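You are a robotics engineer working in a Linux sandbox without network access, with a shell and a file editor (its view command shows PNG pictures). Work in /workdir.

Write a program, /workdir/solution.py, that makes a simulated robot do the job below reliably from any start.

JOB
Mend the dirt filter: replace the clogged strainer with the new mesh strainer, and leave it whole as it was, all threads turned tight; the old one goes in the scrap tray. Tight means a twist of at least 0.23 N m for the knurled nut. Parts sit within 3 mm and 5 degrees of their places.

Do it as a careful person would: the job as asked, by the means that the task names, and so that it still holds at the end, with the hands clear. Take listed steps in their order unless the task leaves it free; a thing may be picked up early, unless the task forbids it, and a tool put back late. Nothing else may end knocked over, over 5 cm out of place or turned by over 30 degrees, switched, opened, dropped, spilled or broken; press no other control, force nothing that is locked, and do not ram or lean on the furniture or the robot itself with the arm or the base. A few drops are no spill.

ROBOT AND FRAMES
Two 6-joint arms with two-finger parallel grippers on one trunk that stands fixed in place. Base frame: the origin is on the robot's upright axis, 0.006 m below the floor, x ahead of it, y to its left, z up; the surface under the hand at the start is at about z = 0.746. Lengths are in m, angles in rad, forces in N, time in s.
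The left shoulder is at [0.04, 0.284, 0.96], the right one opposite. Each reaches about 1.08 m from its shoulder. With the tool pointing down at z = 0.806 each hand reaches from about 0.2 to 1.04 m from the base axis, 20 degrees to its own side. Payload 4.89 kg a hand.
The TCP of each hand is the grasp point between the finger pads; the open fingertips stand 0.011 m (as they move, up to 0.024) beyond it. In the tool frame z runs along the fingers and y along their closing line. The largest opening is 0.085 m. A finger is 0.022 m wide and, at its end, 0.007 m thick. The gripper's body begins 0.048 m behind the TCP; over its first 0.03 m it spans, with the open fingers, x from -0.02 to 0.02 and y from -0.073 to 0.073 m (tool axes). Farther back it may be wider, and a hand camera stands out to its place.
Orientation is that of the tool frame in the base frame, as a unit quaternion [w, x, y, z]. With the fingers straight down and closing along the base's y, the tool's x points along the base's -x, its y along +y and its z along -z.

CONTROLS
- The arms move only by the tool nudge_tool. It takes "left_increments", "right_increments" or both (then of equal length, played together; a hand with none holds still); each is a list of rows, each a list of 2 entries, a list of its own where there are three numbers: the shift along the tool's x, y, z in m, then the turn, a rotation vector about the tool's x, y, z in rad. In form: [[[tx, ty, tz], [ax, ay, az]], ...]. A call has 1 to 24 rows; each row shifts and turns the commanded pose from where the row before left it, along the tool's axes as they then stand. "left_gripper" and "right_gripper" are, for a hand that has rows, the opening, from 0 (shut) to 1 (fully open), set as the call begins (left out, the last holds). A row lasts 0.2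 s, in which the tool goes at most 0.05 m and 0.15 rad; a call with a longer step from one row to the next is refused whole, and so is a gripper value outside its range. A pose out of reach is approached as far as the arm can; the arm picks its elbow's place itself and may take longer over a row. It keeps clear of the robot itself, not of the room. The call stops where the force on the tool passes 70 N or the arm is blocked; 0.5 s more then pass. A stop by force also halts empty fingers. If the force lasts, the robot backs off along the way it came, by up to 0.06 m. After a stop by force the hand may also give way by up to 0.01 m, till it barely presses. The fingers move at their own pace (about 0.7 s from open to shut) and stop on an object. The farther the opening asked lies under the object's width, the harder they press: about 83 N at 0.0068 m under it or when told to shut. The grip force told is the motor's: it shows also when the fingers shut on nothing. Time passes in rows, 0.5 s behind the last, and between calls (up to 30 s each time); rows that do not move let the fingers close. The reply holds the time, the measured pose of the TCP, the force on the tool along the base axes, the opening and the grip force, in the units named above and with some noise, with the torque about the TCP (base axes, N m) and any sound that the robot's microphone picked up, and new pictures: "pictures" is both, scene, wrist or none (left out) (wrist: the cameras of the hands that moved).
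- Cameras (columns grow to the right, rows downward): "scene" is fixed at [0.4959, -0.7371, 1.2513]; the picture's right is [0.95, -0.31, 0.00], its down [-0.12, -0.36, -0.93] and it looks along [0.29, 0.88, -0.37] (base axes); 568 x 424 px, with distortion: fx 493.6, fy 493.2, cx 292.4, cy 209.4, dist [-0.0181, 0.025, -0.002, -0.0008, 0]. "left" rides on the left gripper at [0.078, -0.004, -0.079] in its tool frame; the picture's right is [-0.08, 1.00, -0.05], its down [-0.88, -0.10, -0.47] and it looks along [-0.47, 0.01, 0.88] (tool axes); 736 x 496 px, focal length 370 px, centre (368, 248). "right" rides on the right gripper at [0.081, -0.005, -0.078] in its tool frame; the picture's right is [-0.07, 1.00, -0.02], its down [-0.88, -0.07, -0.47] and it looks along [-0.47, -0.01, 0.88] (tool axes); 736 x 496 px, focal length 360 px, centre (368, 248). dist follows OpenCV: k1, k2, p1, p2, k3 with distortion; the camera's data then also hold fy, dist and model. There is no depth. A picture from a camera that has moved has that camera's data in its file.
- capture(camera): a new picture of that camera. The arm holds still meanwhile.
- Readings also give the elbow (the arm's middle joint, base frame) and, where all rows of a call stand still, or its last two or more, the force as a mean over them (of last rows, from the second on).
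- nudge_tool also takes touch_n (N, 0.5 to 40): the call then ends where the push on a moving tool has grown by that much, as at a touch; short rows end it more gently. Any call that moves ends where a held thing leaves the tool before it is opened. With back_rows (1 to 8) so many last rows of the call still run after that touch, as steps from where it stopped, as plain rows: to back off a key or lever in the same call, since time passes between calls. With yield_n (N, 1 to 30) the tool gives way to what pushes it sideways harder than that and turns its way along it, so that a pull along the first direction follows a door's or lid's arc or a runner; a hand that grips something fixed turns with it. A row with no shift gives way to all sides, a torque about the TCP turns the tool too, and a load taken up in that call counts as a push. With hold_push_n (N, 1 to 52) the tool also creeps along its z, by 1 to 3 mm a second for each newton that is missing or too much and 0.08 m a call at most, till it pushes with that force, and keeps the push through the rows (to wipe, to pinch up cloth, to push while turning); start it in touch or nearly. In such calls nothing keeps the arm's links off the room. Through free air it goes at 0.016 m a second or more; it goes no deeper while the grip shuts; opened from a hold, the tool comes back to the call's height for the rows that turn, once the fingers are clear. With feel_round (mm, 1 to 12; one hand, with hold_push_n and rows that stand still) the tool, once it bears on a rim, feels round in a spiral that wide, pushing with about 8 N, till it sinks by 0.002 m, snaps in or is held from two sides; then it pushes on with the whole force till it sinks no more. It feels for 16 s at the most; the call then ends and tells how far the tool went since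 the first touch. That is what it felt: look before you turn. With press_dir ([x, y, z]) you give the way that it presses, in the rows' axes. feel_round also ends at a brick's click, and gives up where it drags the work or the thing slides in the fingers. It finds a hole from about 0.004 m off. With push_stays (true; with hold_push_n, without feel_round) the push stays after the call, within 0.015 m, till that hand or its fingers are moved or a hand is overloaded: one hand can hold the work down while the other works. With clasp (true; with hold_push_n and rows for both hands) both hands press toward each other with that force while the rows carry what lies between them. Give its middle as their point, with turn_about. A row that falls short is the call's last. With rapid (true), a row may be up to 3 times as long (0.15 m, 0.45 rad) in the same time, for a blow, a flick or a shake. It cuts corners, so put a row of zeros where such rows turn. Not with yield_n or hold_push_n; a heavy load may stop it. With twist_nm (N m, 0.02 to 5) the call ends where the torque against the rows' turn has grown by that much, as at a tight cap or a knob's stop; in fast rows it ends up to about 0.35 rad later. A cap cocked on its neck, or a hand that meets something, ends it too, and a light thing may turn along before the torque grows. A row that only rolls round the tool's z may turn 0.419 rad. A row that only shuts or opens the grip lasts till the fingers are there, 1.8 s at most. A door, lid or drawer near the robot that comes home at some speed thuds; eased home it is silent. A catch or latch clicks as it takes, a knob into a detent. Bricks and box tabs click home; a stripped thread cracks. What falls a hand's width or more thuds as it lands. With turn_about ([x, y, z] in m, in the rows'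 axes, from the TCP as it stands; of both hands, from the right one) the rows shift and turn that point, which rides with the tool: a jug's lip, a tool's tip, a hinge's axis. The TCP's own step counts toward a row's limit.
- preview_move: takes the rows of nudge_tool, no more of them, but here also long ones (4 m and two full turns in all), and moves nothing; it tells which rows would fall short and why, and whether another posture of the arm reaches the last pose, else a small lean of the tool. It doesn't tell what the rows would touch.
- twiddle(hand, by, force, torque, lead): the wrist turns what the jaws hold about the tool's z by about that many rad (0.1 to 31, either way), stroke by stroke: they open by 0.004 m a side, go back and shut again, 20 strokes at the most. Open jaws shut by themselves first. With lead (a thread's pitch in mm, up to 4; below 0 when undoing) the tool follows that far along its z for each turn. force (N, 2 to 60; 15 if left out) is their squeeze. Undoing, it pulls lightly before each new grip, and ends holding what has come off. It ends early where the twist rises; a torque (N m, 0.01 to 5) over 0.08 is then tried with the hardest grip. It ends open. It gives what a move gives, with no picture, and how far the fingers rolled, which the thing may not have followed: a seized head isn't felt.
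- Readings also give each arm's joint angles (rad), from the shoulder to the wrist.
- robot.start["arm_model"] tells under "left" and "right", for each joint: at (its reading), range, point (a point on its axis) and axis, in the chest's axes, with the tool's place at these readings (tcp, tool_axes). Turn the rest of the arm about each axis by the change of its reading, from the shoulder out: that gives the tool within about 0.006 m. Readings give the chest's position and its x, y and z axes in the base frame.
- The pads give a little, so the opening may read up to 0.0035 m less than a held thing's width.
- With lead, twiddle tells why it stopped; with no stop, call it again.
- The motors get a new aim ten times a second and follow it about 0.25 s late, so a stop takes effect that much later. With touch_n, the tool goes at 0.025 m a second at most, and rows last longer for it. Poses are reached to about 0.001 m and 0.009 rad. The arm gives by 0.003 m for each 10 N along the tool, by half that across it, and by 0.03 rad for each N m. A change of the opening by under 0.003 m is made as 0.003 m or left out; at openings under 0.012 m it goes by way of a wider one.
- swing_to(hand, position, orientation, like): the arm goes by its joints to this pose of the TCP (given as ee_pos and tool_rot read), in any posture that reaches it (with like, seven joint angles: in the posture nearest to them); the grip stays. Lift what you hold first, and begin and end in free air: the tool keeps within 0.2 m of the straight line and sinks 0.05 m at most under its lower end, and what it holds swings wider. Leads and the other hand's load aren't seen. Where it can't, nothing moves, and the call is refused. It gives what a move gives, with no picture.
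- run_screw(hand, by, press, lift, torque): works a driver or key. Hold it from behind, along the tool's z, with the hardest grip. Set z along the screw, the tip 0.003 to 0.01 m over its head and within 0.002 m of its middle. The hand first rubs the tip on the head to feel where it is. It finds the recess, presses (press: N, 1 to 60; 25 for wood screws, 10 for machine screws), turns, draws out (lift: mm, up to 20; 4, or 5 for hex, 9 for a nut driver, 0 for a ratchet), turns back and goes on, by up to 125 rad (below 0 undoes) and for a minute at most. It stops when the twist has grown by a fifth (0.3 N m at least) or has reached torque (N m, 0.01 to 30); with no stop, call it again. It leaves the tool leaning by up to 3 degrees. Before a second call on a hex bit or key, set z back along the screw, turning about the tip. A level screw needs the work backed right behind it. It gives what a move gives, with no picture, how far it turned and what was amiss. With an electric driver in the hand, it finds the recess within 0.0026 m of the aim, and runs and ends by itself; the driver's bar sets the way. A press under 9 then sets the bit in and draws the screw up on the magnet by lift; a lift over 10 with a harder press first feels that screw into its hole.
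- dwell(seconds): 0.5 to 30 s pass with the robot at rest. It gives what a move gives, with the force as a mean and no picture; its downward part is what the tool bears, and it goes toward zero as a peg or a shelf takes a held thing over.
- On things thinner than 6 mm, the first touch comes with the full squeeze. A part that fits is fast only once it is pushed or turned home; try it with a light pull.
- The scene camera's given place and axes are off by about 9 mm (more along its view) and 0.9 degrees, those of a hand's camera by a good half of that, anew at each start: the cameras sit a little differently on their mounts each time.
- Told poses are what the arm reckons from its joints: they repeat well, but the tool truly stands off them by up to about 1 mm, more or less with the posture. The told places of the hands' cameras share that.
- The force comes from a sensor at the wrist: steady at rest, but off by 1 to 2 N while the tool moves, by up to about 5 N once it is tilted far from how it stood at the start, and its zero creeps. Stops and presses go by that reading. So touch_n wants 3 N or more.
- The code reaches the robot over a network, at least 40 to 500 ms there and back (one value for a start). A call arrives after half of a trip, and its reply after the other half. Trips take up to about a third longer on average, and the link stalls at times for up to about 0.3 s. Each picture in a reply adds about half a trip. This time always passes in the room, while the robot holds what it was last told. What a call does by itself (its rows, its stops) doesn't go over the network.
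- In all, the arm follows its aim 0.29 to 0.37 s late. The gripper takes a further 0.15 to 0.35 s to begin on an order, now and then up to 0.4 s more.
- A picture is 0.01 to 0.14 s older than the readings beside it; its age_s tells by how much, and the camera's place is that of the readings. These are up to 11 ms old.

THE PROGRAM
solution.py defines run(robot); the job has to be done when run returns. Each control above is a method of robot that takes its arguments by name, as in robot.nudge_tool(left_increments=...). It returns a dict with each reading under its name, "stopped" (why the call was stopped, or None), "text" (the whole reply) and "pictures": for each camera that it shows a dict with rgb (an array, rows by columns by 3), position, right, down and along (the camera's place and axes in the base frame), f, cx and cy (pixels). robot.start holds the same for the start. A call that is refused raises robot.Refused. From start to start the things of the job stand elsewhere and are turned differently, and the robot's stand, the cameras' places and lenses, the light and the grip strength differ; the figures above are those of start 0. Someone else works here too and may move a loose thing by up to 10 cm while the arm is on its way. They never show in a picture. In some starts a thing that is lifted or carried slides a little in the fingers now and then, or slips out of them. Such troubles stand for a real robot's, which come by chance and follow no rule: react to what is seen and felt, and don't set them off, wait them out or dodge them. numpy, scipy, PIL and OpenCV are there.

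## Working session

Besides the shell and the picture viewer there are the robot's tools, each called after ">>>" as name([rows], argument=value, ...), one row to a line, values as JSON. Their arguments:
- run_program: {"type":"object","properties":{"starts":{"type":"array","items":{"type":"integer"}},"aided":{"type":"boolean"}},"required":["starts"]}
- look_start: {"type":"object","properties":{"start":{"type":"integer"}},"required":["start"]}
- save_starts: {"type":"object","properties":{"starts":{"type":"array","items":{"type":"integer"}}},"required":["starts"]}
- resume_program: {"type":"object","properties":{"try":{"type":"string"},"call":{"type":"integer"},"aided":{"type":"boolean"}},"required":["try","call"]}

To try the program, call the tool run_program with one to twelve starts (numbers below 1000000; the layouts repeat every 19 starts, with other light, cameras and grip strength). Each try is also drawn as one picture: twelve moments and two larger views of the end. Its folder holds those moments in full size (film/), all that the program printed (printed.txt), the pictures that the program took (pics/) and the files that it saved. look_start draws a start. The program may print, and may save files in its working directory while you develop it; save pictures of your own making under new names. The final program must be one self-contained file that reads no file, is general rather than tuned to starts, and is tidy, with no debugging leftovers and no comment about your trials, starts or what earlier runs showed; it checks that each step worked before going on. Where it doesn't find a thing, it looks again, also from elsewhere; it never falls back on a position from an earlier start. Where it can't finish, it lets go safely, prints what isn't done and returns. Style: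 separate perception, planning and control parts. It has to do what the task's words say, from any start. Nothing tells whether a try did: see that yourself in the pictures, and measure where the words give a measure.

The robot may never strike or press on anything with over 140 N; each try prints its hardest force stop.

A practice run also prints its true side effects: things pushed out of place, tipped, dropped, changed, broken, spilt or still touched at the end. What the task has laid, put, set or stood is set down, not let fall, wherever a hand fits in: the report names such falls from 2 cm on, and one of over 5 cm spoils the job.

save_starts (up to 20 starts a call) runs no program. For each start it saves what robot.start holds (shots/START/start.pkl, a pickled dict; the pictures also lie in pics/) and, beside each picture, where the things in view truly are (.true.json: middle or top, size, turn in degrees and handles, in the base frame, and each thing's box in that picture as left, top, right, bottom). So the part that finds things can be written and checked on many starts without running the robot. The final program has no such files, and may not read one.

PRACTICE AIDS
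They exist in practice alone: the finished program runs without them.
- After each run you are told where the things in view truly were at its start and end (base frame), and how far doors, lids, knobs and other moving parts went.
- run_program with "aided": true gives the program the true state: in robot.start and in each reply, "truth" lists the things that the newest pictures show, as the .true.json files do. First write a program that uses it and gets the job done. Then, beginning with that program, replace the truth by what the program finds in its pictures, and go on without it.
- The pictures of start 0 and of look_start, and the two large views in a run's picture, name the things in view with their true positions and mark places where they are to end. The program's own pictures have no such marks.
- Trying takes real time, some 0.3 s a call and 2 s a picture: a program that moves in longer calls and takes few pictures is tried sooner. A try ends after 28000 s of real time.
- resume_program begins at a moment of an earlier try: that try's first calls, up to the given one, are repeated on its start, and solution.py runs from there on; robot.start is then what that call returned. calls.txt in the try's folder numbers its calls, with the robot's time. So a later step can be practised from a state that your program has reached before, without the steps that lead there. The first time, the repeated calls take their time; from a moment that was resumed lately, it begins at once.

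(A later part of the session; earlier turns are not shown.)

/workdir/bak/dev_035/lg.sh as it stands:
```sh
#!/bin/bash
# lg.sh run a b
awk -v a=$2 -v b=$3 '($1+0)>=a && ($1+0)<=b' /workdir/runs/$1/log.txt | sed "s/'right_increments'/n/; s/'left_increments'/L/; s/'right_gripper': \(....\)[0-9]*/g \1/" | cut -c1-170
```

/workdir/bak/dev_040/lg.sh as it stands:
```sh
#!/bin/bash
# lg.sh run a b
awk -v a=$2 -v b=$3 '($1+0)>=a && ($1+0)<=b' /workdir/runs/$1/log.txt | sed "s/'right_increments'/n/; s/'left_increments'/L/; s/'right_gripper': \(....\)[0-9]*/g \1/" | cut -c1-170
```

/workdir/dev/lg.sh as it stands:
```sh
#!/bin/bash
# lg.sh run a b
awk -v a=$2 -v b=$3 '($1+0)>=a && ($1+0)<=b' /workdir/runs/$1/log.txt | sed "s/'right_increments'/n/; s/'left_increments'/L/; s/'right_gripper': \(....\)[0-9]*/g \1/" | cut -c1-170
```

View /workdir/runs/045_start79/film.png

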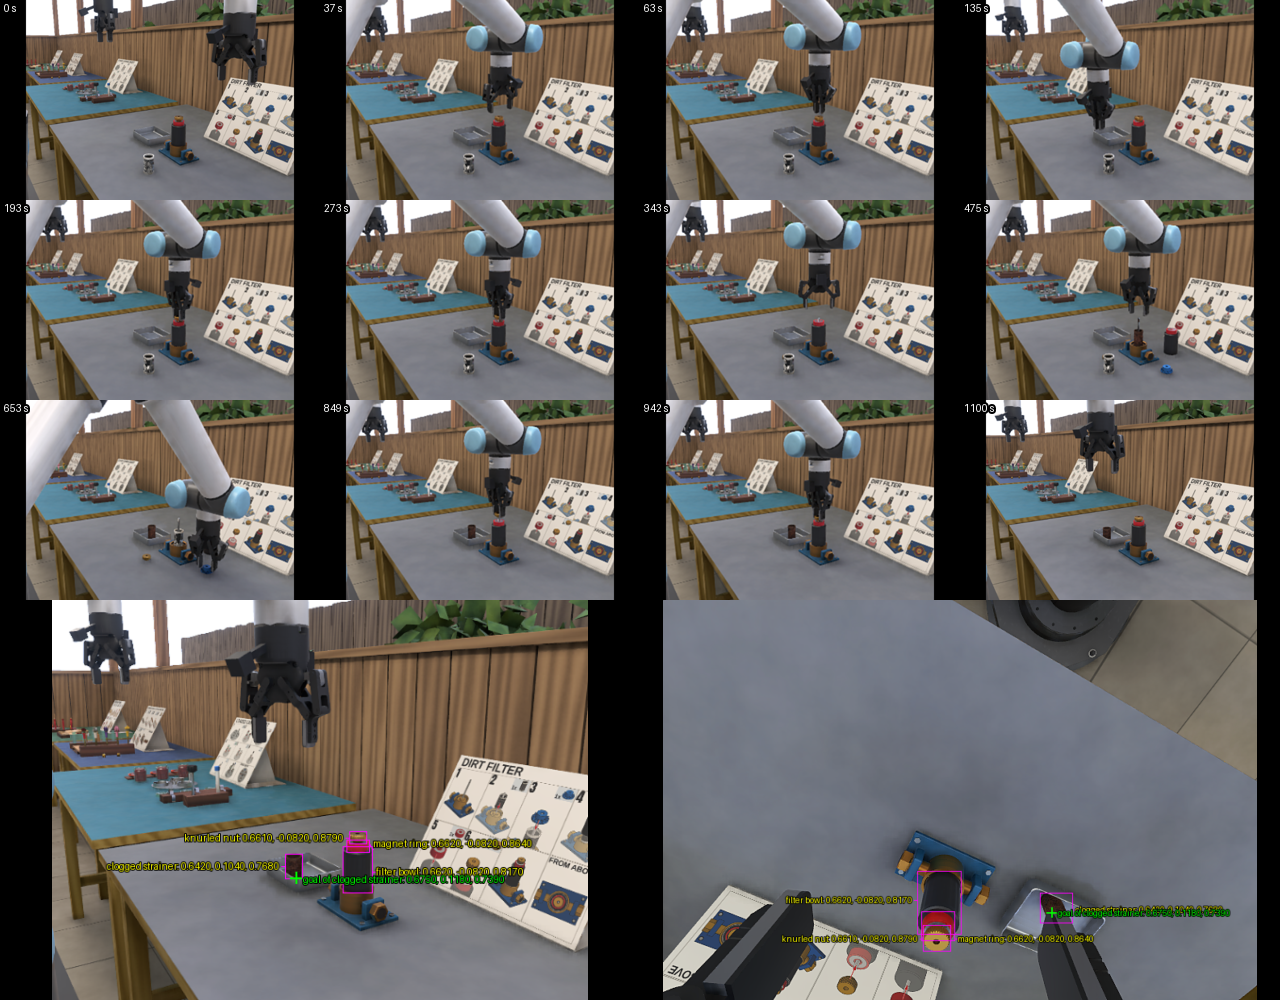

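```bash
cd /workdir/dev; ./lg.sh 045_start79 524 536 | cut -c1-260; ls; cat build.sh
```

```text
524 t1057.9 p[0.6614, -0.0825, 0.9204] f[-0.5, -0.3, -1.0] tz-0.02 gap0.0161 0.0 {n: 1} off [-0.1  0.2  0.3] [-1.  4.  5.] | 
525 t1059.0 p[0.6616, -0.0824, 0.9238] f[-0.9, -0.1, -0.7] tz-0.02 gap0.0161 0.0 {n: 1} off [-0.3  0.1 -0.3] [-1.  4.  5.] | 
526 t1061.5 p[0.5378, -0.1223, 1.0563] f[-0.6, -0.1, -0.6] tz-0.01 gap0.0847 0.1 {n: 8, g 1.0} off [-0.  -0.4 -0.6] [-3.  6.  3.] | 
527 t1062.9 p[0.5381, -0.1222, 1.056] f[-0.1, 0.1, -0.2] tz-0.02 gap0.0847 0.1 {n: 2} off [-0.3 -0.5 -0.3] [-1.  4.  3.] | 
529 t1069.2 p[0.6626, 0.0566, 0.9043] f[-0.1, 0.0, -0.3] tz0.0 gap0.0847 0.1 {n: 24, g 1.0} off [ 0.1  0.1 -0.6] [-3. -1.  2.] | 
530 t1071.3 p[0.6933, 0.1011, 0.8664] f[-0.3, -0.3, 0.0] tz0.01 gap0.0847 0.0 {n: 6, g 1.0} off [ 0.6  0.4 -0.7] [ 1. -3.  0.] | 
531 t1072.6 p[0.6937, 0.1015, 0.8663] f[-0.6, -0.2, 0.2] tz0.01 gap0.0847 0.1 {n: 2} off [ 0.2 -0.  -0.6] [ 1. -3.  2.] | 
533 t1078.9 p[0.6839, 0.1308, 0.8662] f[0.0, -0.5, -0.7] tz-0.01 gap0.0847 0.0 {n: 24, g 1.0} off [ 0.6 -0.4 -0.5] [2. 1. 3.] | 
534 t1081.8 p[0.6802, 0.1426, 0.8669] f[-0.7, 0.1, -0.2] tz-0.01 gap0.0847 0.0 {n: 10, g 1.0} off [ 0.3 -0.1 -1.2] [ 1. -2.  2.] | 
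535 t1083.1 p[0.6802, 0.1426, 0.8669] f[-0.7, -0.1, 0.0] tz-0.01 gap0.0847 0.1 {n: 2} off [ 0.3 -0.1 -1.1] [ 1. -2. -2.] | 
base.py
build.sh
collect.py
cv.py
debug.py
dg.sh
dr.sh
ed.py
kin.py
lg.sh
lib.py
lint.py
load.py
p1_model.py
p2a_view.py
p2b_scene.py
p3_plan.py
p4_control.py
p5_job.py
pv.py
st.py
t1.py
t10.py
t2.py
t3.py
t4.py
t5.py
t6.py
t7.py
t8.py
t9.py
t_cal.py
t_scene.py
x_drop.py
x_e.py
x_ring.py
x_show.py
x_torque.py
#!/bin/bash
# build.sh dev|final [extra]
cd /workdir/dev
cat p1_model.py p2a_view.py p2b_scene.py kin.py p3_plan.py p4_control.py p5_job.py > /tmp/all.py
if [ "$1" = final ]; then grep -v 'DBG(' /tmp/all.py > ../solution.py; else cat /tmp/all.py $2 debug.py > ../solution.py; fi
python3 -m py_compile ../solution.py; wc -l ../solution.py
```

```bash
cd /workdir/dev; cat p5_job.py
```

```text
# ======================================================================================
# The job
# ======================================================================================

BUILD = ("new strainer", "insert", "bowl", "ring", "nut")
PITCH, THREAD = 0.0015, 0.007
STROKE = 2.8
TIGHT_AIM, TIGHT_ENOUGH = 0.55, 0.4
TRIES = 8


class Lost(Trouble):
    """A thing is nowhere to be seen, or cannot be got at."""


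class Eyes:
    """Takes the hand camera to where it sees things, and keeps the world up to date."""

    LOOKOUTS = (0.55, -0.08), (0.68, -0.02), (0.6, -0.2), (0.5, 0.05), (0.72, -0.15), (0.55, 0.2), (0.6, -0.4)

    def __init__(self, robot, arm, other):
        self.arm, self.mount = arm, Mount()
        views = [View(robot.start["pictures"][a.side], Mount(), a.pos, a.rot, a.gap) for a in (arm, other)]
        other.move(other.kin.base + [0.36, 0.16, 0.2], pointing_down(0.5))
        top, views = self.find_filter(views)
        nut = SHAPES["nut"]
        scale = fit_place(nut, Place(top - nut.half * UP, UP), views, (UP,), sized=True)[2]
        self.world = World(top - (SEAT["nut"] + 2 * nut.half) * scale * UP, scale)
        self.world.plate = find_plate(views, self.world.foot, scale)
        self.planner, self.nut_top = Planner(arm.kin, self.world), top[2]
        DBG("scale", scale)
        views += self.look_over(self.world.foot)
        self.search("new strainer", self.world.foot, views)

    def find_filter(self, views):
        """Add views from over the table till the nut is found. Gives its top and close views of it."""
        arm = self.arm
        height = max(arm.pos[2], arm.kin.base[2] + 0.15)
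        for station in self.LOOKOUTS:
            arm.move(*within_reach(arm.kin, at_height(station, height), pointing_down()), gap=JAW_MAX)
            views.append(arm.view(Mount()))
            top = find_nut_top(views)
            if top is not None:
                with suppress(Trouble):
                    return self.circle_nut(top)
                arm.to_height(arm.aim[2] + 0.04)
        raise Lost("the filter is not to be seen")

    def circle_nut(self, top):
        """Look at the nut from all round and touch it, to learn just where it is and how the camera sits."""
        arm, heading, views = self.arm, self.arm.kin.heading(top), []
        for yaw, lean, sway, height in ((0, 0.35, 0, 0.09), (0, 0.1, 0.35, 0.06), (0, 0.1, -0.35, 0.06),
                                        (-2.6, 0, 0, 0.035), (-1.3, 0, 0, 0.035), (1.3, 0, 0, 0.035),
                                        (2.6, 0, 0, 0.035), (0, 0, 0, 0.1), (0, 0, 0, 0.025)):
            rot = turn(level(heading) * sway) @ pointing_down(heading + yaw, lean)
            arm.move(*within_reach(arm.kin, top + height * UP, rot))
            views.append(arm.view(self.mount))
            if len(views) in (3, 9):
                top, miss = calibrate(self.mount, views, top)
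        DBG("calib", top, miss, self.mount.error * 1000)
        if miss > 1.5:
            raise Trouble("the views of the nut do not agree")
        arm.move(top + 0.04 * UP, gap=0.014)
        top, miss = calibrate(self.mount, views, at_height(top, arm.feel_height(top[2])), felt=True)
        DBG("calib", top, miss, list(self.mount.error.round(6)))
        return top, [view.anew() for view in views[3:]]

    def view(self):
        return self.arm.view(self.mount, table=self.world.grid.points[self.world.vacant])

    def past_load(self, view):
        """The view without what the held part hides."""
        return view.without(view.pos + self.world.load() @ view.rot.T) if self.world.held else view

    def go_over(self, pos, rot, gap=JAW_MAX):
        """Go to a pose, or as little above it as what stands about allows. An empty hand takes this opening."""
        arm, laden = self.arm, bool(self.world.held)
        way = self.planner.route((arm.aim, arm.aim_rot), (pos, rot), [arm.gap] + [gap] * (not laden))
        arm.travel(way, *((0.025, None) if laden else (0.04, gap)))

    def look_from(self, pose):
        """A view from this pose, or from as near it as the arm gets."""
        with suppress(OutOfReach):
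            self.go_over(*pose)
        return self.past_load(self.view())

    def look_over(self, point):
        """Three views from high up, which between them show the table all round a point."""
        across = level(self.planner.yaw + np.pi / 2)
        return [self.look_from(self.planner.outlook(point + side * across, 0.32, back=back))
                for side, back in ((0.13, 0.06), (0, 0.17), (-0.12, 0.0))]

    def look_closely(self, name, point):
        """Look for a part round a point, from near by and from three sides."""
        height = max(0.13, point[2] - self.world.floor + 0.06)
        views = [self.look_from(self.planner.outlook(point, height, yaw, 0.025)) for yaw in (2.1, -2.1, 0)]
        sighting = self.world.find_apart(views, point) if name == "bowl" and self.world.ring_on_bowl else Sighting()
        if sighting.sure < SURE:
            sighting = self.world.find(name, views, lambda points: level_distance(points, point) < 0.06)
        DBG("closer", sighting.form, sighting.place, sighting.sure, check=(name, sighting.place))
        return sighting

    def search_stations(self, near):
        """Where to look for a thing: twice near a point, then all over the table."""
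        ring = [self.world.foot + 0.3 * level(self.planner.yaw + a) for a in np.radians([180, -120, -60, 0, 60, 120])]
        return [near, near] + sorted(ring, key=lambda point: np.linalg.norm(point - near))

    def search(self, name, near, views=None):
        """Find a loose part whose place is not known."""
        world, best, tried = self.world, Sighting(), []

        def region(points):
            return world.over_table(points) & np.all([level_distance(points, spot) > 0.03 for spot in tried], 0)

        world.lift(name)
        for station in self.search_stations(near):
            views = views or self.look_over(station)
            world.survey(views)
            rough, views = world.find(name, views, region), None
            DBG("search", rough.form, rough.place, rough.sure, check=(name, rough.place))
            if rough.sure > 0.2:
                tried.append(rough.place.middle)
                best = surest([best, self.look_closely(name, rough.place.middle)])
            if best.sure > SURE:
                break
        if best.sure < FAIRLY_SURE:
            raise Lost(f"the {name} is not to be found")
        world.note(name, best)
        if not world.knows("ring"):
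            self.locate("ring", best.place.middle)

    def look_again(self, name):
        """See just how a loose part lies now."""
        near = self.world.loose[name].middle
        sighting = self.look_closely(name, near)
        if sighting.sure > SURE and sighting.form == self.world.forms(name)[0]:
            self.world.note(name, sighting)
        else:
            self.search(name, near)

    def locate(self, name, near):
        """Find a part that has got away, on the rod or off it."""
        if self.height_on_rod(name) is None:
            self.search(name, near)
        else:
            self.world.stack.append(name)

    def height_on_rod(self, name, views=None):
        """How far above its seat the part is on the rod, or None if it is not there."""
        world = self.world
        over = at_height(world.foot, world.rod_top + 0.045)
        views = views or [self.look_from((over, pointing_down(self.planner.yaw + yaw))) for yaw in (-2.4, 0)]
        sighting = world.find_on_rod(name, views)
        DBG("on rod", sighting.form, (sighting.place.middle - world.seat(name, sighting.form).middle)[2] * 1000, sighting.sure, check=(name, sighting.place))
        if sighting.sure < (AS_EXPECTED if name in world.stack else FAIRLY_SURE):
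            return None
        world.ring_on_bowl &= sighting.form != "bowl"
        return sighting.place.middle[2] - world.seat(name).middle[2]

    def check_table(self):
        """Look over the table, and find again whatever is no longer where it was."""
        world = self.world
        view = self.look_from(self.planner.outlook(world.foot, 0.32, back=0.13))
        gone = world.gone(view)
        if gone: DBG("gone", gone)
        if "tray" in gone or not world.tray:
            self.find_tray()
        world.survey([view])
        for name in set(gone) & set(world.loose):
            self.search(name, world.loose[name].middle)

    def find_tray(self):
        world = self.world
        near, world.tray = world.tray.foot if world.tray else world.foot, None
        views = []
        for station in self.search_stations(near):
            views += self.look_over(station)
            world.survey(views)
            if world.tray:
                return
        raise Lost("the scrap tray is not to be found")


class Hands:
    """Picks parts up, carries them and sets them down."""

    def __init__(self, arm, eyes):
        self.arm, self.eyes, self.world, self.planner = arm, eyes, eyes.world, eyes.planner
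        self.seen_hold = None

    def load_place(self):
        return self.world.hold.from_tool(self.arm.pos, self.arm.rot)

    def feel_table(self):
        """Touch the table, for its exact height and so the filter's size."""
        world = self.world
        spot = next(self.planner.free_spots("bowl", world.foot), None)
        if spot is None:
            raise Lost("there is no free room on the table")
        self.eyes.go_over(spot, pointing_down(self.planner.yaw), 0.014)
        floor = self.arm.feel_height(spot[2])
        world.set_floor(floor, (self.eyes.nut_top - floor) / (SEAT["nut"] + 2 * SHAPES["nut"].half))
        DBG("table", floor, spot[2], world.scale, world.tray, world.leaflet)

    def feel_lift(self, name, guess=0.0):
        """Touch the top of a part on the rod. Gives its height above its seat."""
        top = self.world.seat(name).middle + (self.world.shape(name).half + guess) * UP
        self.eyes.go_over(top + 0.04 * UP, pointing_down(self.planner.yaw), 0.028 if "strainer" in name else 0.016)
        lift = guess + self.arm.feel_height(top[2]) - top[2]
        self.arm.to_height(self.arm.pos[2] + 0.01)
        DBG("felt", name, lift * 1000)
        return lift

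    def note_hold(self, name, place, width, shifts):
        """Check the width of what the fingers grip, and see how it sits in them."""
        arm, world, shape, view = self.arm, self.world, self.world.shape(name), self.eyes.view()
        if abs(arm.gap - width) > 0.0035 or arm.squeeze < 8:
            DBG("missed", name, arm.gap, arm.squeeze)
            world.lift(name)
            raise Trouble(f"the fingers missed the {name}")
        hold = place.in_tool(arm.pos, arm.rot)
        place = Place(hold.middle * [1, 0, 1], unit(hold.axis * [1, 0, 1])).from_tool(arm.pos, arm.rot)
        fitted, share, _ = fit_place(shape, place, [view], shifts, reaches=(6, 3, 2))
        hold = (fitted if share > AS_EXPECTED else place).in_tool(arm.pos, arm.rot)
        world.held, world.hold = name, Place(hold.middle * [1, 0, 1], hold.axis)
        world.lift(name)
        self.seen_hold = find_in_hand(shape, view, hold)[0]
        DBG("hold", name, hold.middle * 1000, round(share, 2), "seen", (self.seen_hold.middle - hold.middle) * 1000, self.seen_hold.axis[0] - hold.axis[0], arm.gap, arm.squeeze, check=(name, self.load_place()))

    def check_hold(self):
        """See whether the held part has slid or turned in the fingers, and allow for it. Gives the view."""
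        world, view = self.world, self.eyes.view()
        if self.arm.squeeze < 3:
            raise Slipped(f"the {world.held} is no longer in the fingers")
        seen, share = find_in_hand(world.shape(world.held), view, self.seen_hold)
        shift, tilt = (seen.middle - self.seen_hold.middle) * [1, 0, 1], seen.axis - self.seen_hold.axis
        pixels = view.project(self.load_place().middle + np.outer([0, 1], view.rot @ shift))
        change = max(np.linalg.norm(pixels[1] - pixels[0]) / 1.5, np.linalg.norm(shift) / 0.002,
                     np.linalg.norm(tilt) / 0.02)
        if share > AS_EXPECTED and change > 1:
            world.hold, self.seen_hold = Place(world.hold.middle + shift, unit(world.hold.axis + tilt)), seen
        DBG("SLID" if self.seen_hold is seen else "in hand", world.held, shift * 1000, np.degrees(np.linalg.norm(tilt)), share, check=(world.held, self.load_place()))
        return self.eyes.past_load(view)

    def take_from_rod(self, name, rot, lift=0.0):
        """Grip a part that is on the rod, this far above its seat."""
        grasp = self.planner.grasp_at(name, Place(self.world.seat(name).middle + lift * UP, UP), rot)
        self.eyes.go_over(grasp.pos + 0.03 * UP, rot, grasp.gap)
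        if self.arm.move(grasp.pos, rot, step=0.005, touch_n=6):
            raise Trouble(f"the hand met something on its way to the {name}")
        self.close_on(name, grasp)

    def close_on(self, name, grasp):
        self.arm.move_exactly(grasp.pos, grasp.rot)
        self.arm.jaws(grasp.width - 0.005)
        self.note_hold(name, grasp.place, grasp.width, (X, Y))

    def rock(self):
        """Raise the held part a little and rock it, so that the part under it lets go."""
        arm = self.arm
        pos, rot, pivot = arm.aim + 0.005 * UP, arm.aim_rot, self.load_place().middle + 0.005 * UP
        for angle in (0, 0.04, -0.04, 0.05, -0.05, 0):
            tip = turn(rot[:, 0] * angle)
            arm.move(pivot + tip @ (pos - pivot), tip @ rot)

    def draw_off(self):
        """Lift the held part straight off the rod."""
        foot = self.load_place().middle[2] - self.world.shape(self.world.held).half
        self.arm.to_height(self.arm.pos[2] + max(self.world.rod_top + 0.007 - foot, 0), step=0.012)

    def draw_off_alone(self):
        """Lift the held part off the rod, and see that the one under it stays behind."""
        arm, world, start = self.arm, self.world, self.arm.aim[2]
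        for _ in range(4):
            self.rock()
            self.draw_off()
            lift = self.eyes.height_on_rod(world.stack[-1], [self.check_hold()])
            if lift is not None and lift < 0.015:
                return
            arm.to_height(start, step=0.005, touch_n=5)
        raise Trouble(f"the {world.stack[-1]} clings to the {world.held}")

    def pick_up(self, name, grasp):
        """Grip a loose part, watching on the way down that it is still there, and the way up that it seemed."""
        arm, world, shape = self.arm, self.world, self.world.shape(name)
        self.planner.failed.append(grasp)
        self.eyes.go_over(grasp.pos + 0.05 * UP, grasp.rot, grasp.gap)
        for above in (0.045, 0, 0):
            views = world.unhidden([self.eyes.view()], grasp.place.middle, name)
            place, sure = find_shifted(shape, views, grasp.place)
            DBG("approach", name, sure, check=(name, place))
            grasp = replace(grasp, pos=grasp.pos + place.middle - grasp.place.middle, place=place)
< truncated lines 295-324 >
...uch_n=4):
                    arm.to_height(world.floor, step=0.002, touch_n=4)
                DBG("set down", name, (arm.pos - pos) * 1000, goal)
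                if arm.pos[2] < pos[2] + leeway:
                    world.loose[name] = Place(at_height(self.load_place().middle, goal.middle[2]), goal.axis)
                    self.let_go()
                    arm.to_height(arm.aim[2] + 0.03, step=0.015)
                    return
            self.eyes.check_table()
        raise Trouble(f"there is no room to set the {name} down")

    def park(self):
        self.set_down(self.planner.parking_pose)

    def empty(self):
        """Get the fingers free after a mishap. Gives the name of the part that was parked for it, if any."""
        arm, world, name = self.arm, self.world, self.world.held
        if name:
            with suppress(Slipped):
                arm.rest(seconds=2)
            arm.rest()
        if name and arm.squeeze > 3:
            if level_distance(self.load_place().middle, world.foot) < 0.03:
                self.draw_off()
            self.park()
            return name
        if arm.squeeze > 3:
            self.let_go()
        world.held = None
        return None

    def put_on_rod(self, lift=0.0, slack=0.0015, like=None):
        """Thread the held part on the rod and push it down to this far above its seat."""
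        arm, world, name = self.arm, self.world, self.world.held
        home = world.seat(name).middle[2] + lift

        def pose(z):
            return carrying(world.hold, Place(at_height(world.foot, z), UP), arm.aim_rot if like is None else like)

        def sink():
            arm.to_height(pose(home - 0.006)[0][2], step=0.004, touch_n=7)
            DBG("push", name, round((self.load_place().middle[2] - home) * 1000, 1), (self.load_place().middle - world.foot)[:2] * 1000, arm.force)
            return self.load_place().middle[2] - home

        if level_distance(self.load_place().middle, world.foot) > 0.004:
            above = world.rod_top + world.shape(name).half + 0.008
            self.eyes.go_over(*pose(above))
            self.check_hold()
            arm.move_exactly(*pose(above))
            self.check_hold()
            arm.move_exactly(*pose(above - 0.004))
        for force in (8, 20, 40):
            if sink() < slack:
                return
            arm.feel_down(force if self.load_place().middle[2] < home + 0.006 else 8, 4)
            if sink() < slack:
                return
            arm.to_height(arm.aim[2] + 0.004)
            self.check_hold()
            arm.move_exactly(*pose(self.load_place().middle[2]))
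        raise Trouble(f"the {name} does not go down the rod")


class Nut:
    """Turns the nut off the rod and on again. Heights are those above its seat."""

    def __init__(self, arm, hands):
        self.arm, self.hands, self.world = arm, hands, hands.world

    def place(self, lift):
        return Place(self.world.seat("nut").middle + lift * UP, UP)

    def rolled(self, roll):
        """The tool's axes over the nut with the wrist at this roll."""
        return self.arm.kin.posture(self.place(0).middle, -UP)[0] @ turn(UP * roll)

    def grip(self, lift, roll, squeeze):
        """Take a fresh grip with the wrist at this roll."""
        grasp = self.hands.planner.grasp_at("nut", self.place(max(lift, 0.0015)), self.rolled(roll), 0.012)
        self.arm.jaws(grasp.gap)
        self.arm.roll_to(roll)
        self.arm.move_exactly(grasp.pos, grasp.rot)
        self.arm.jaws(grasp.width - squeeze)

    def is_fast(self):
        """Pull lightly to feel whether the thread holds the nut."""
        return self.arm.to_height(self.arm.pos[2] + 0.008, step=0.001, touch_n=7)

    def undo(self, lift):
        """Unscrew the nut, and end holding it."""
        arm, world = self.arm, self.world
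        pitch, free = PITCH * world.scale, THREAD * world.scale
        for stroke in range(14):
            self.grip(lift, STROKE, 0.008 if stroke % 9 == 0 else 0.005)
            rise = np.clip(free - lift, 0, pitch * STROKE / np.pi)
            arm.screw(world.foot, -2 * STROKE, rise * np.pi / STROKE)
            lift += rise
            DBG("unscrew", lift, arm.force, arm.torque[2], arm.gap)
            if lift > free - pitch / 4:
                self.hands.note_hold("nut", self.place(lift), world.shape("nut").width, (UP,))
                if not self.is_fast():
                    return
                world.held = None
                world.stack.append("nut")
        raise Trouble("the nut does not come off")

    def start(self):
        """Set the held nut on the rod and turn it till the thread holds it. Gives its height."""
        arm, world, hands = self.arm, self.world, self.hands
        hands.put_on_rod(THREAD * world.scale, 0.002, self.rolled(-STROKE))
        arm.to_height(arm.pos[2] - 0.0015)
        world.held = None
        world.stack.append("nut")
        arm.screw(world.foot, 2 * STROKE, PITCH * world.scale, twist_nm=0.3)
        lift = hands.load_place().middle[2] - self.place(0).middle[2]
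        DBG("thread", lift, arm.roll_now(), arm.force)
        if not self.is_fast():
            world.held = world.stack.pop()
            raise Trouble("the nut's thread has not caught")
        return lift

    def run_down(self, lift):
        """Screw the nut down and tighten it. Gives the twist that it bore."""
        arm, world, twist = self.arm, self.world, 0.0
        for _ in range(12):
            self.grip(lift, -STROKE, 0.004)
            start, rate = arm.aim[2], 0.125 if lift > 0.003 else 0.07
            stopped = arm.screw(world.foot, 2 * STROKE, PITCH * world.scale, rate, twist_nm=0.2)
            lift += arm.aim[2] - start
            DBG("stroke", round(lift * 1000, 1), stopped, arm.roll_now(), arm.force, arm.torque[2])
            if stopped or lift < -0.001:
                twist = self.tighten(lift)
                if twist > TIGHT_ENOUGH:
                    break
        self.hands.let_go()
        return twist

    def tighten(self, lift):
        """Turn by small steps with the hardest grip. Gives the greatest twist that the nut bore for a while."""
        twists, borne = [0.0, 0.0], 0.0
        self.grip(lift, 0.0, 0.011)
        while len(twists) < 40 and borne < TIGHT_AIM:
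            self.arm.screw(self.world.foot, 0.03, 0.0)
            twists.append(self.arm.torque[2])
            borne = max(borne, np.mean(twists[-3:]))
        DBG("tighten", self.arm.squeeze, twists[2:])
        return borne


class Job:
    """The steps of the repair, each tried again if it goes wrong."""

    def __init__(self, robot):
        self.robot, self.arm = robot, Arm(robot, "right")
        self.eyes = self.hands = self.nut = self.world = self.planner = None

    def steps(self):
        """Each step in words, and as a call that can be repeated."""
        yield "find the filter, the new strainer and the tray", self.look_about
        yield "feel the table's height", lambda: self.hands.feel_table()
        yield "take the nut off", partial(self.take_off, "nut")
        yield "measure the filter's height", self.measure
        for name in ("bowl", "ring", "insert"):
            yield f"take the {name} off", partial(self.take_off, name)
        yield "put the clogged strainer in the scrap tray", partial(self.scrap, "old strainer")
        for name in BUILD[:-1]:
            yield f"fit the {name}", partial(self.fit, name)
        yield "screw the nut on tight", partial(self.screw_on, "nut")
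        yield "see that the clogged strainer is still in the tray", partial(self.check_scrap, "old strainer")

    def persist(self, step):
        for _ in range(TRIES if self.world else 1):
            try:
                if self.world:
                    self.recover()
                return step()
            except Lost:
                raise
            except Trouble as trouble:
                print(f"Trouble: {trouble}.")
                DBG("TROUBLE", trouble)
        raise Lost("the step could not be done")

    def recover(self):
        """See to it that the hand is empty and that every part's place is known."""
        world, parked = self.world, self.hands.empty()
        if parked:
            self.eyes.look_again(parked)
            if world.stack:
                self.height_on_rod(world.stack[-1])
        for name in ("old strainer", *BUILD):
            if not world.knows(name):
                self.eyes.locate(name, self.arm.pos)

    def look_about(self):
        self.eyes = Eyes(self.robot, self.arm, Arm(self.robot, "left"))
        self.hands, self.world, self.planner = Hands(self.arm, self.eyes), self.eyes.world, self.eyes.planner
        self.nut = Nut(self.arm, self.hands)

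    def height_on_rod(self, name):
        """How far above its seat a part is that ought to be on the rod."""
        lift = self.eyes.height_on_rod(name)
        if lift is None:
            self.world.lift(name)
            raise Trouble(f"the {name} is not to be seen on the rod")
        return lift if lift > 0.0025 else 0.0

    def measure(self):
        """Take the filter's size from its top without the nut, which may have sat short of tight."""
        self.world.scale += self.hands.feel_lift("bowl") / SEAT["nut"]

    def take_off(self, name):
        world, hands = self.world, self.hands
        if name in world.stack:
            self.eyes.check_table()
            lift = self.height_on_rod(name)
            if name == "nut":
                self.nut.undo(hands.feel_lift(name, lift))
            else:
                hands.take_from_rod(name, pointing_down(self.planner.yaw), lift)
            if name == "insert":
                hands.draw_off_alone()
            else:
                hands.draw_off()
            hands.park()
        if name in world.loose:
            self.stand_up(name)

    def stand_up(self, name):
        """See to it that a loose part stands upright where the hand can take it from straight above."""
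        world, planner = self.world, self.planner
        for _ in range(6):
            for rider in world.riders(name):
                self.stand_up(rider)
                self.eyes.look_again(name)
            if world.stands(name) and planner.grasps(name, world.loose[name]):
                return
            grasps = (grasp for grasp, _ in planner.righting_grasps(name, world.loose[name]))
            grasp = next((g for g in grasps if planner.parking_pose(name, g.hold, g.pos, g.rot)), None)
            if grasp is None:
                self.eyes.search(name, world.loose[name].middle)
            else:
                self.hands.pick_up(name, grasp)
                self.hands.park()
                self.eyes.look_again(name)
        raise Lost(f"the {name} cannot be stood up where the fingers get at it")

    def fetch(self, name):
        self.build_up_to(name)
        self.eyes.check_table()
        self.stand_up(name)
        self.hands.pick_up(name, self.planner.grasps(name, self.world.loose[name])[0])

    def scrap(self, name):
        world, planner, hands = self.world, self.planner, self.hands

        def first_for_tray(grasps):
            return next((g for g in grasps if planner.tray_pose(name, g.hold, g.pos, g.rot)), None)

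        self.eyes.check_table()
        if name in world.stack:
            grasps = [planner.grasp_at(name, world.seat(name), pointing_down(planner.yaw, lean))
                      for lean in (0, 0.15, 0.3, 0.45)]
            hands.take_from_rod(name, (first_for_tray(grasps) or grasps[0]).rot, self.height_on_rod(name))
            hands.draw_off()
        else:
            if not first_for_tray(planner.grasps(name, world.loose[name], planner.LEANS)):
                if world.in_tray(name):
                    return
                self.stand_up(name)
            grasp = first_for_tray(planner.grasps(name, world.loose[name], planner.LEANS))
            if grasp is None:
                raise Lost("the tray is out of reach")
            hands.pick_up(name, grasp)
        hands.set_down(planner.tray_pose)
        self.eyes.look_again(name)
        self.eyes.find_tray()
        if not world.in_tray(name):
            raise Trouble(f"the {name} is not in the tray")

    def check_scrap(self, name):
        self.eyes.check_table()
        self.eyes.look_again(name)
        if not self.world.in_tray(name):
            self.scrap(name)

    def build_up_to(self, name):
        """Fit again whatever belongs under a part and has come off the rod."""
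        for under in BUILD[:BUILD.index(name)]:
            if under not in self.world.stack:
                self.fit(under)

    def fit(self, name):
        world, hands = self.world, self.hands
        if name == "ring" and world.ring_on_bowl:
            return
        if name in world.stack:
            hands.take_from_rod(name, pointing_down(self.planner.yaw), self.height_on_rod(name))
        else:
            self.fetch(name)
        hands.put_on_rod()
        self.arm.to_height(self.arm.pos[2] - 0.008, step=0.001, touch_n=15)
        hands.let_go()
        world.stack.append(name)
        if hands.feel_lift(name, self.height_on_rod(name)) > 0.0015:
            raise Trouble(f"the {name} is not down on its seat")

    def screw_on(self, name):
        if name in self.world.stack:
            lift = self.hands.feel_lift(name, self.height_on_rod(name))
        else:
            self.fetch(name)
            lift = self.nut.start()
        twist = self.nut.run_down(lift)
        lift = self.hands.feel_lift(name, self.height_on_rod(name))
        if lift > 0.0015:
            self.nut.undo(lift)
            raise Trouble("the nut did not get down to its seat")
        if twist < TIGHT_ENOUGH:
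            raise Trouble("the nut did not come tight")
        print(f"The nut is on its seat and bore {twist:.2f} N m.")

    def withdraw(self):
        """Set down what is still held, open the hand and take it out of the way."""
        arm, world = self.arm, self.world
        if not world:
            arm.to_height(arm.aim[2] + 0.05)
            return
        with suppress(Trouble):
            self.hands.empty()
        if world.held and arm.squeeze > 3:
            arm.to_height(world.floor, step=0.005, touch_n=5)
        self.hands.let_go()
        self.eyes.go_over(*self.planner.outlook(world.foot, 0.34, back=0.2))


def run(robot):
    job, failures = Job(robot), (Trouble, robot.Refused, ValueError, LookupError, cv2.error)
    steps = list(job.steps())
    try:
        while steps:
            job.persist(steps[0][1])
            steps.pop(0)
        print("The filter is mended.")
    except failures as failure:
        DBG("STOPPED", __import__("traceback").format_exc())
        print(f"Stopped: {failure}. Not done: {'; '.join(words for words, _ in steps)}.")
    try:
        job.withdraw()
    except failures as failure:
        print(f"The hand could not be withdrawn: {failure}.")
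```

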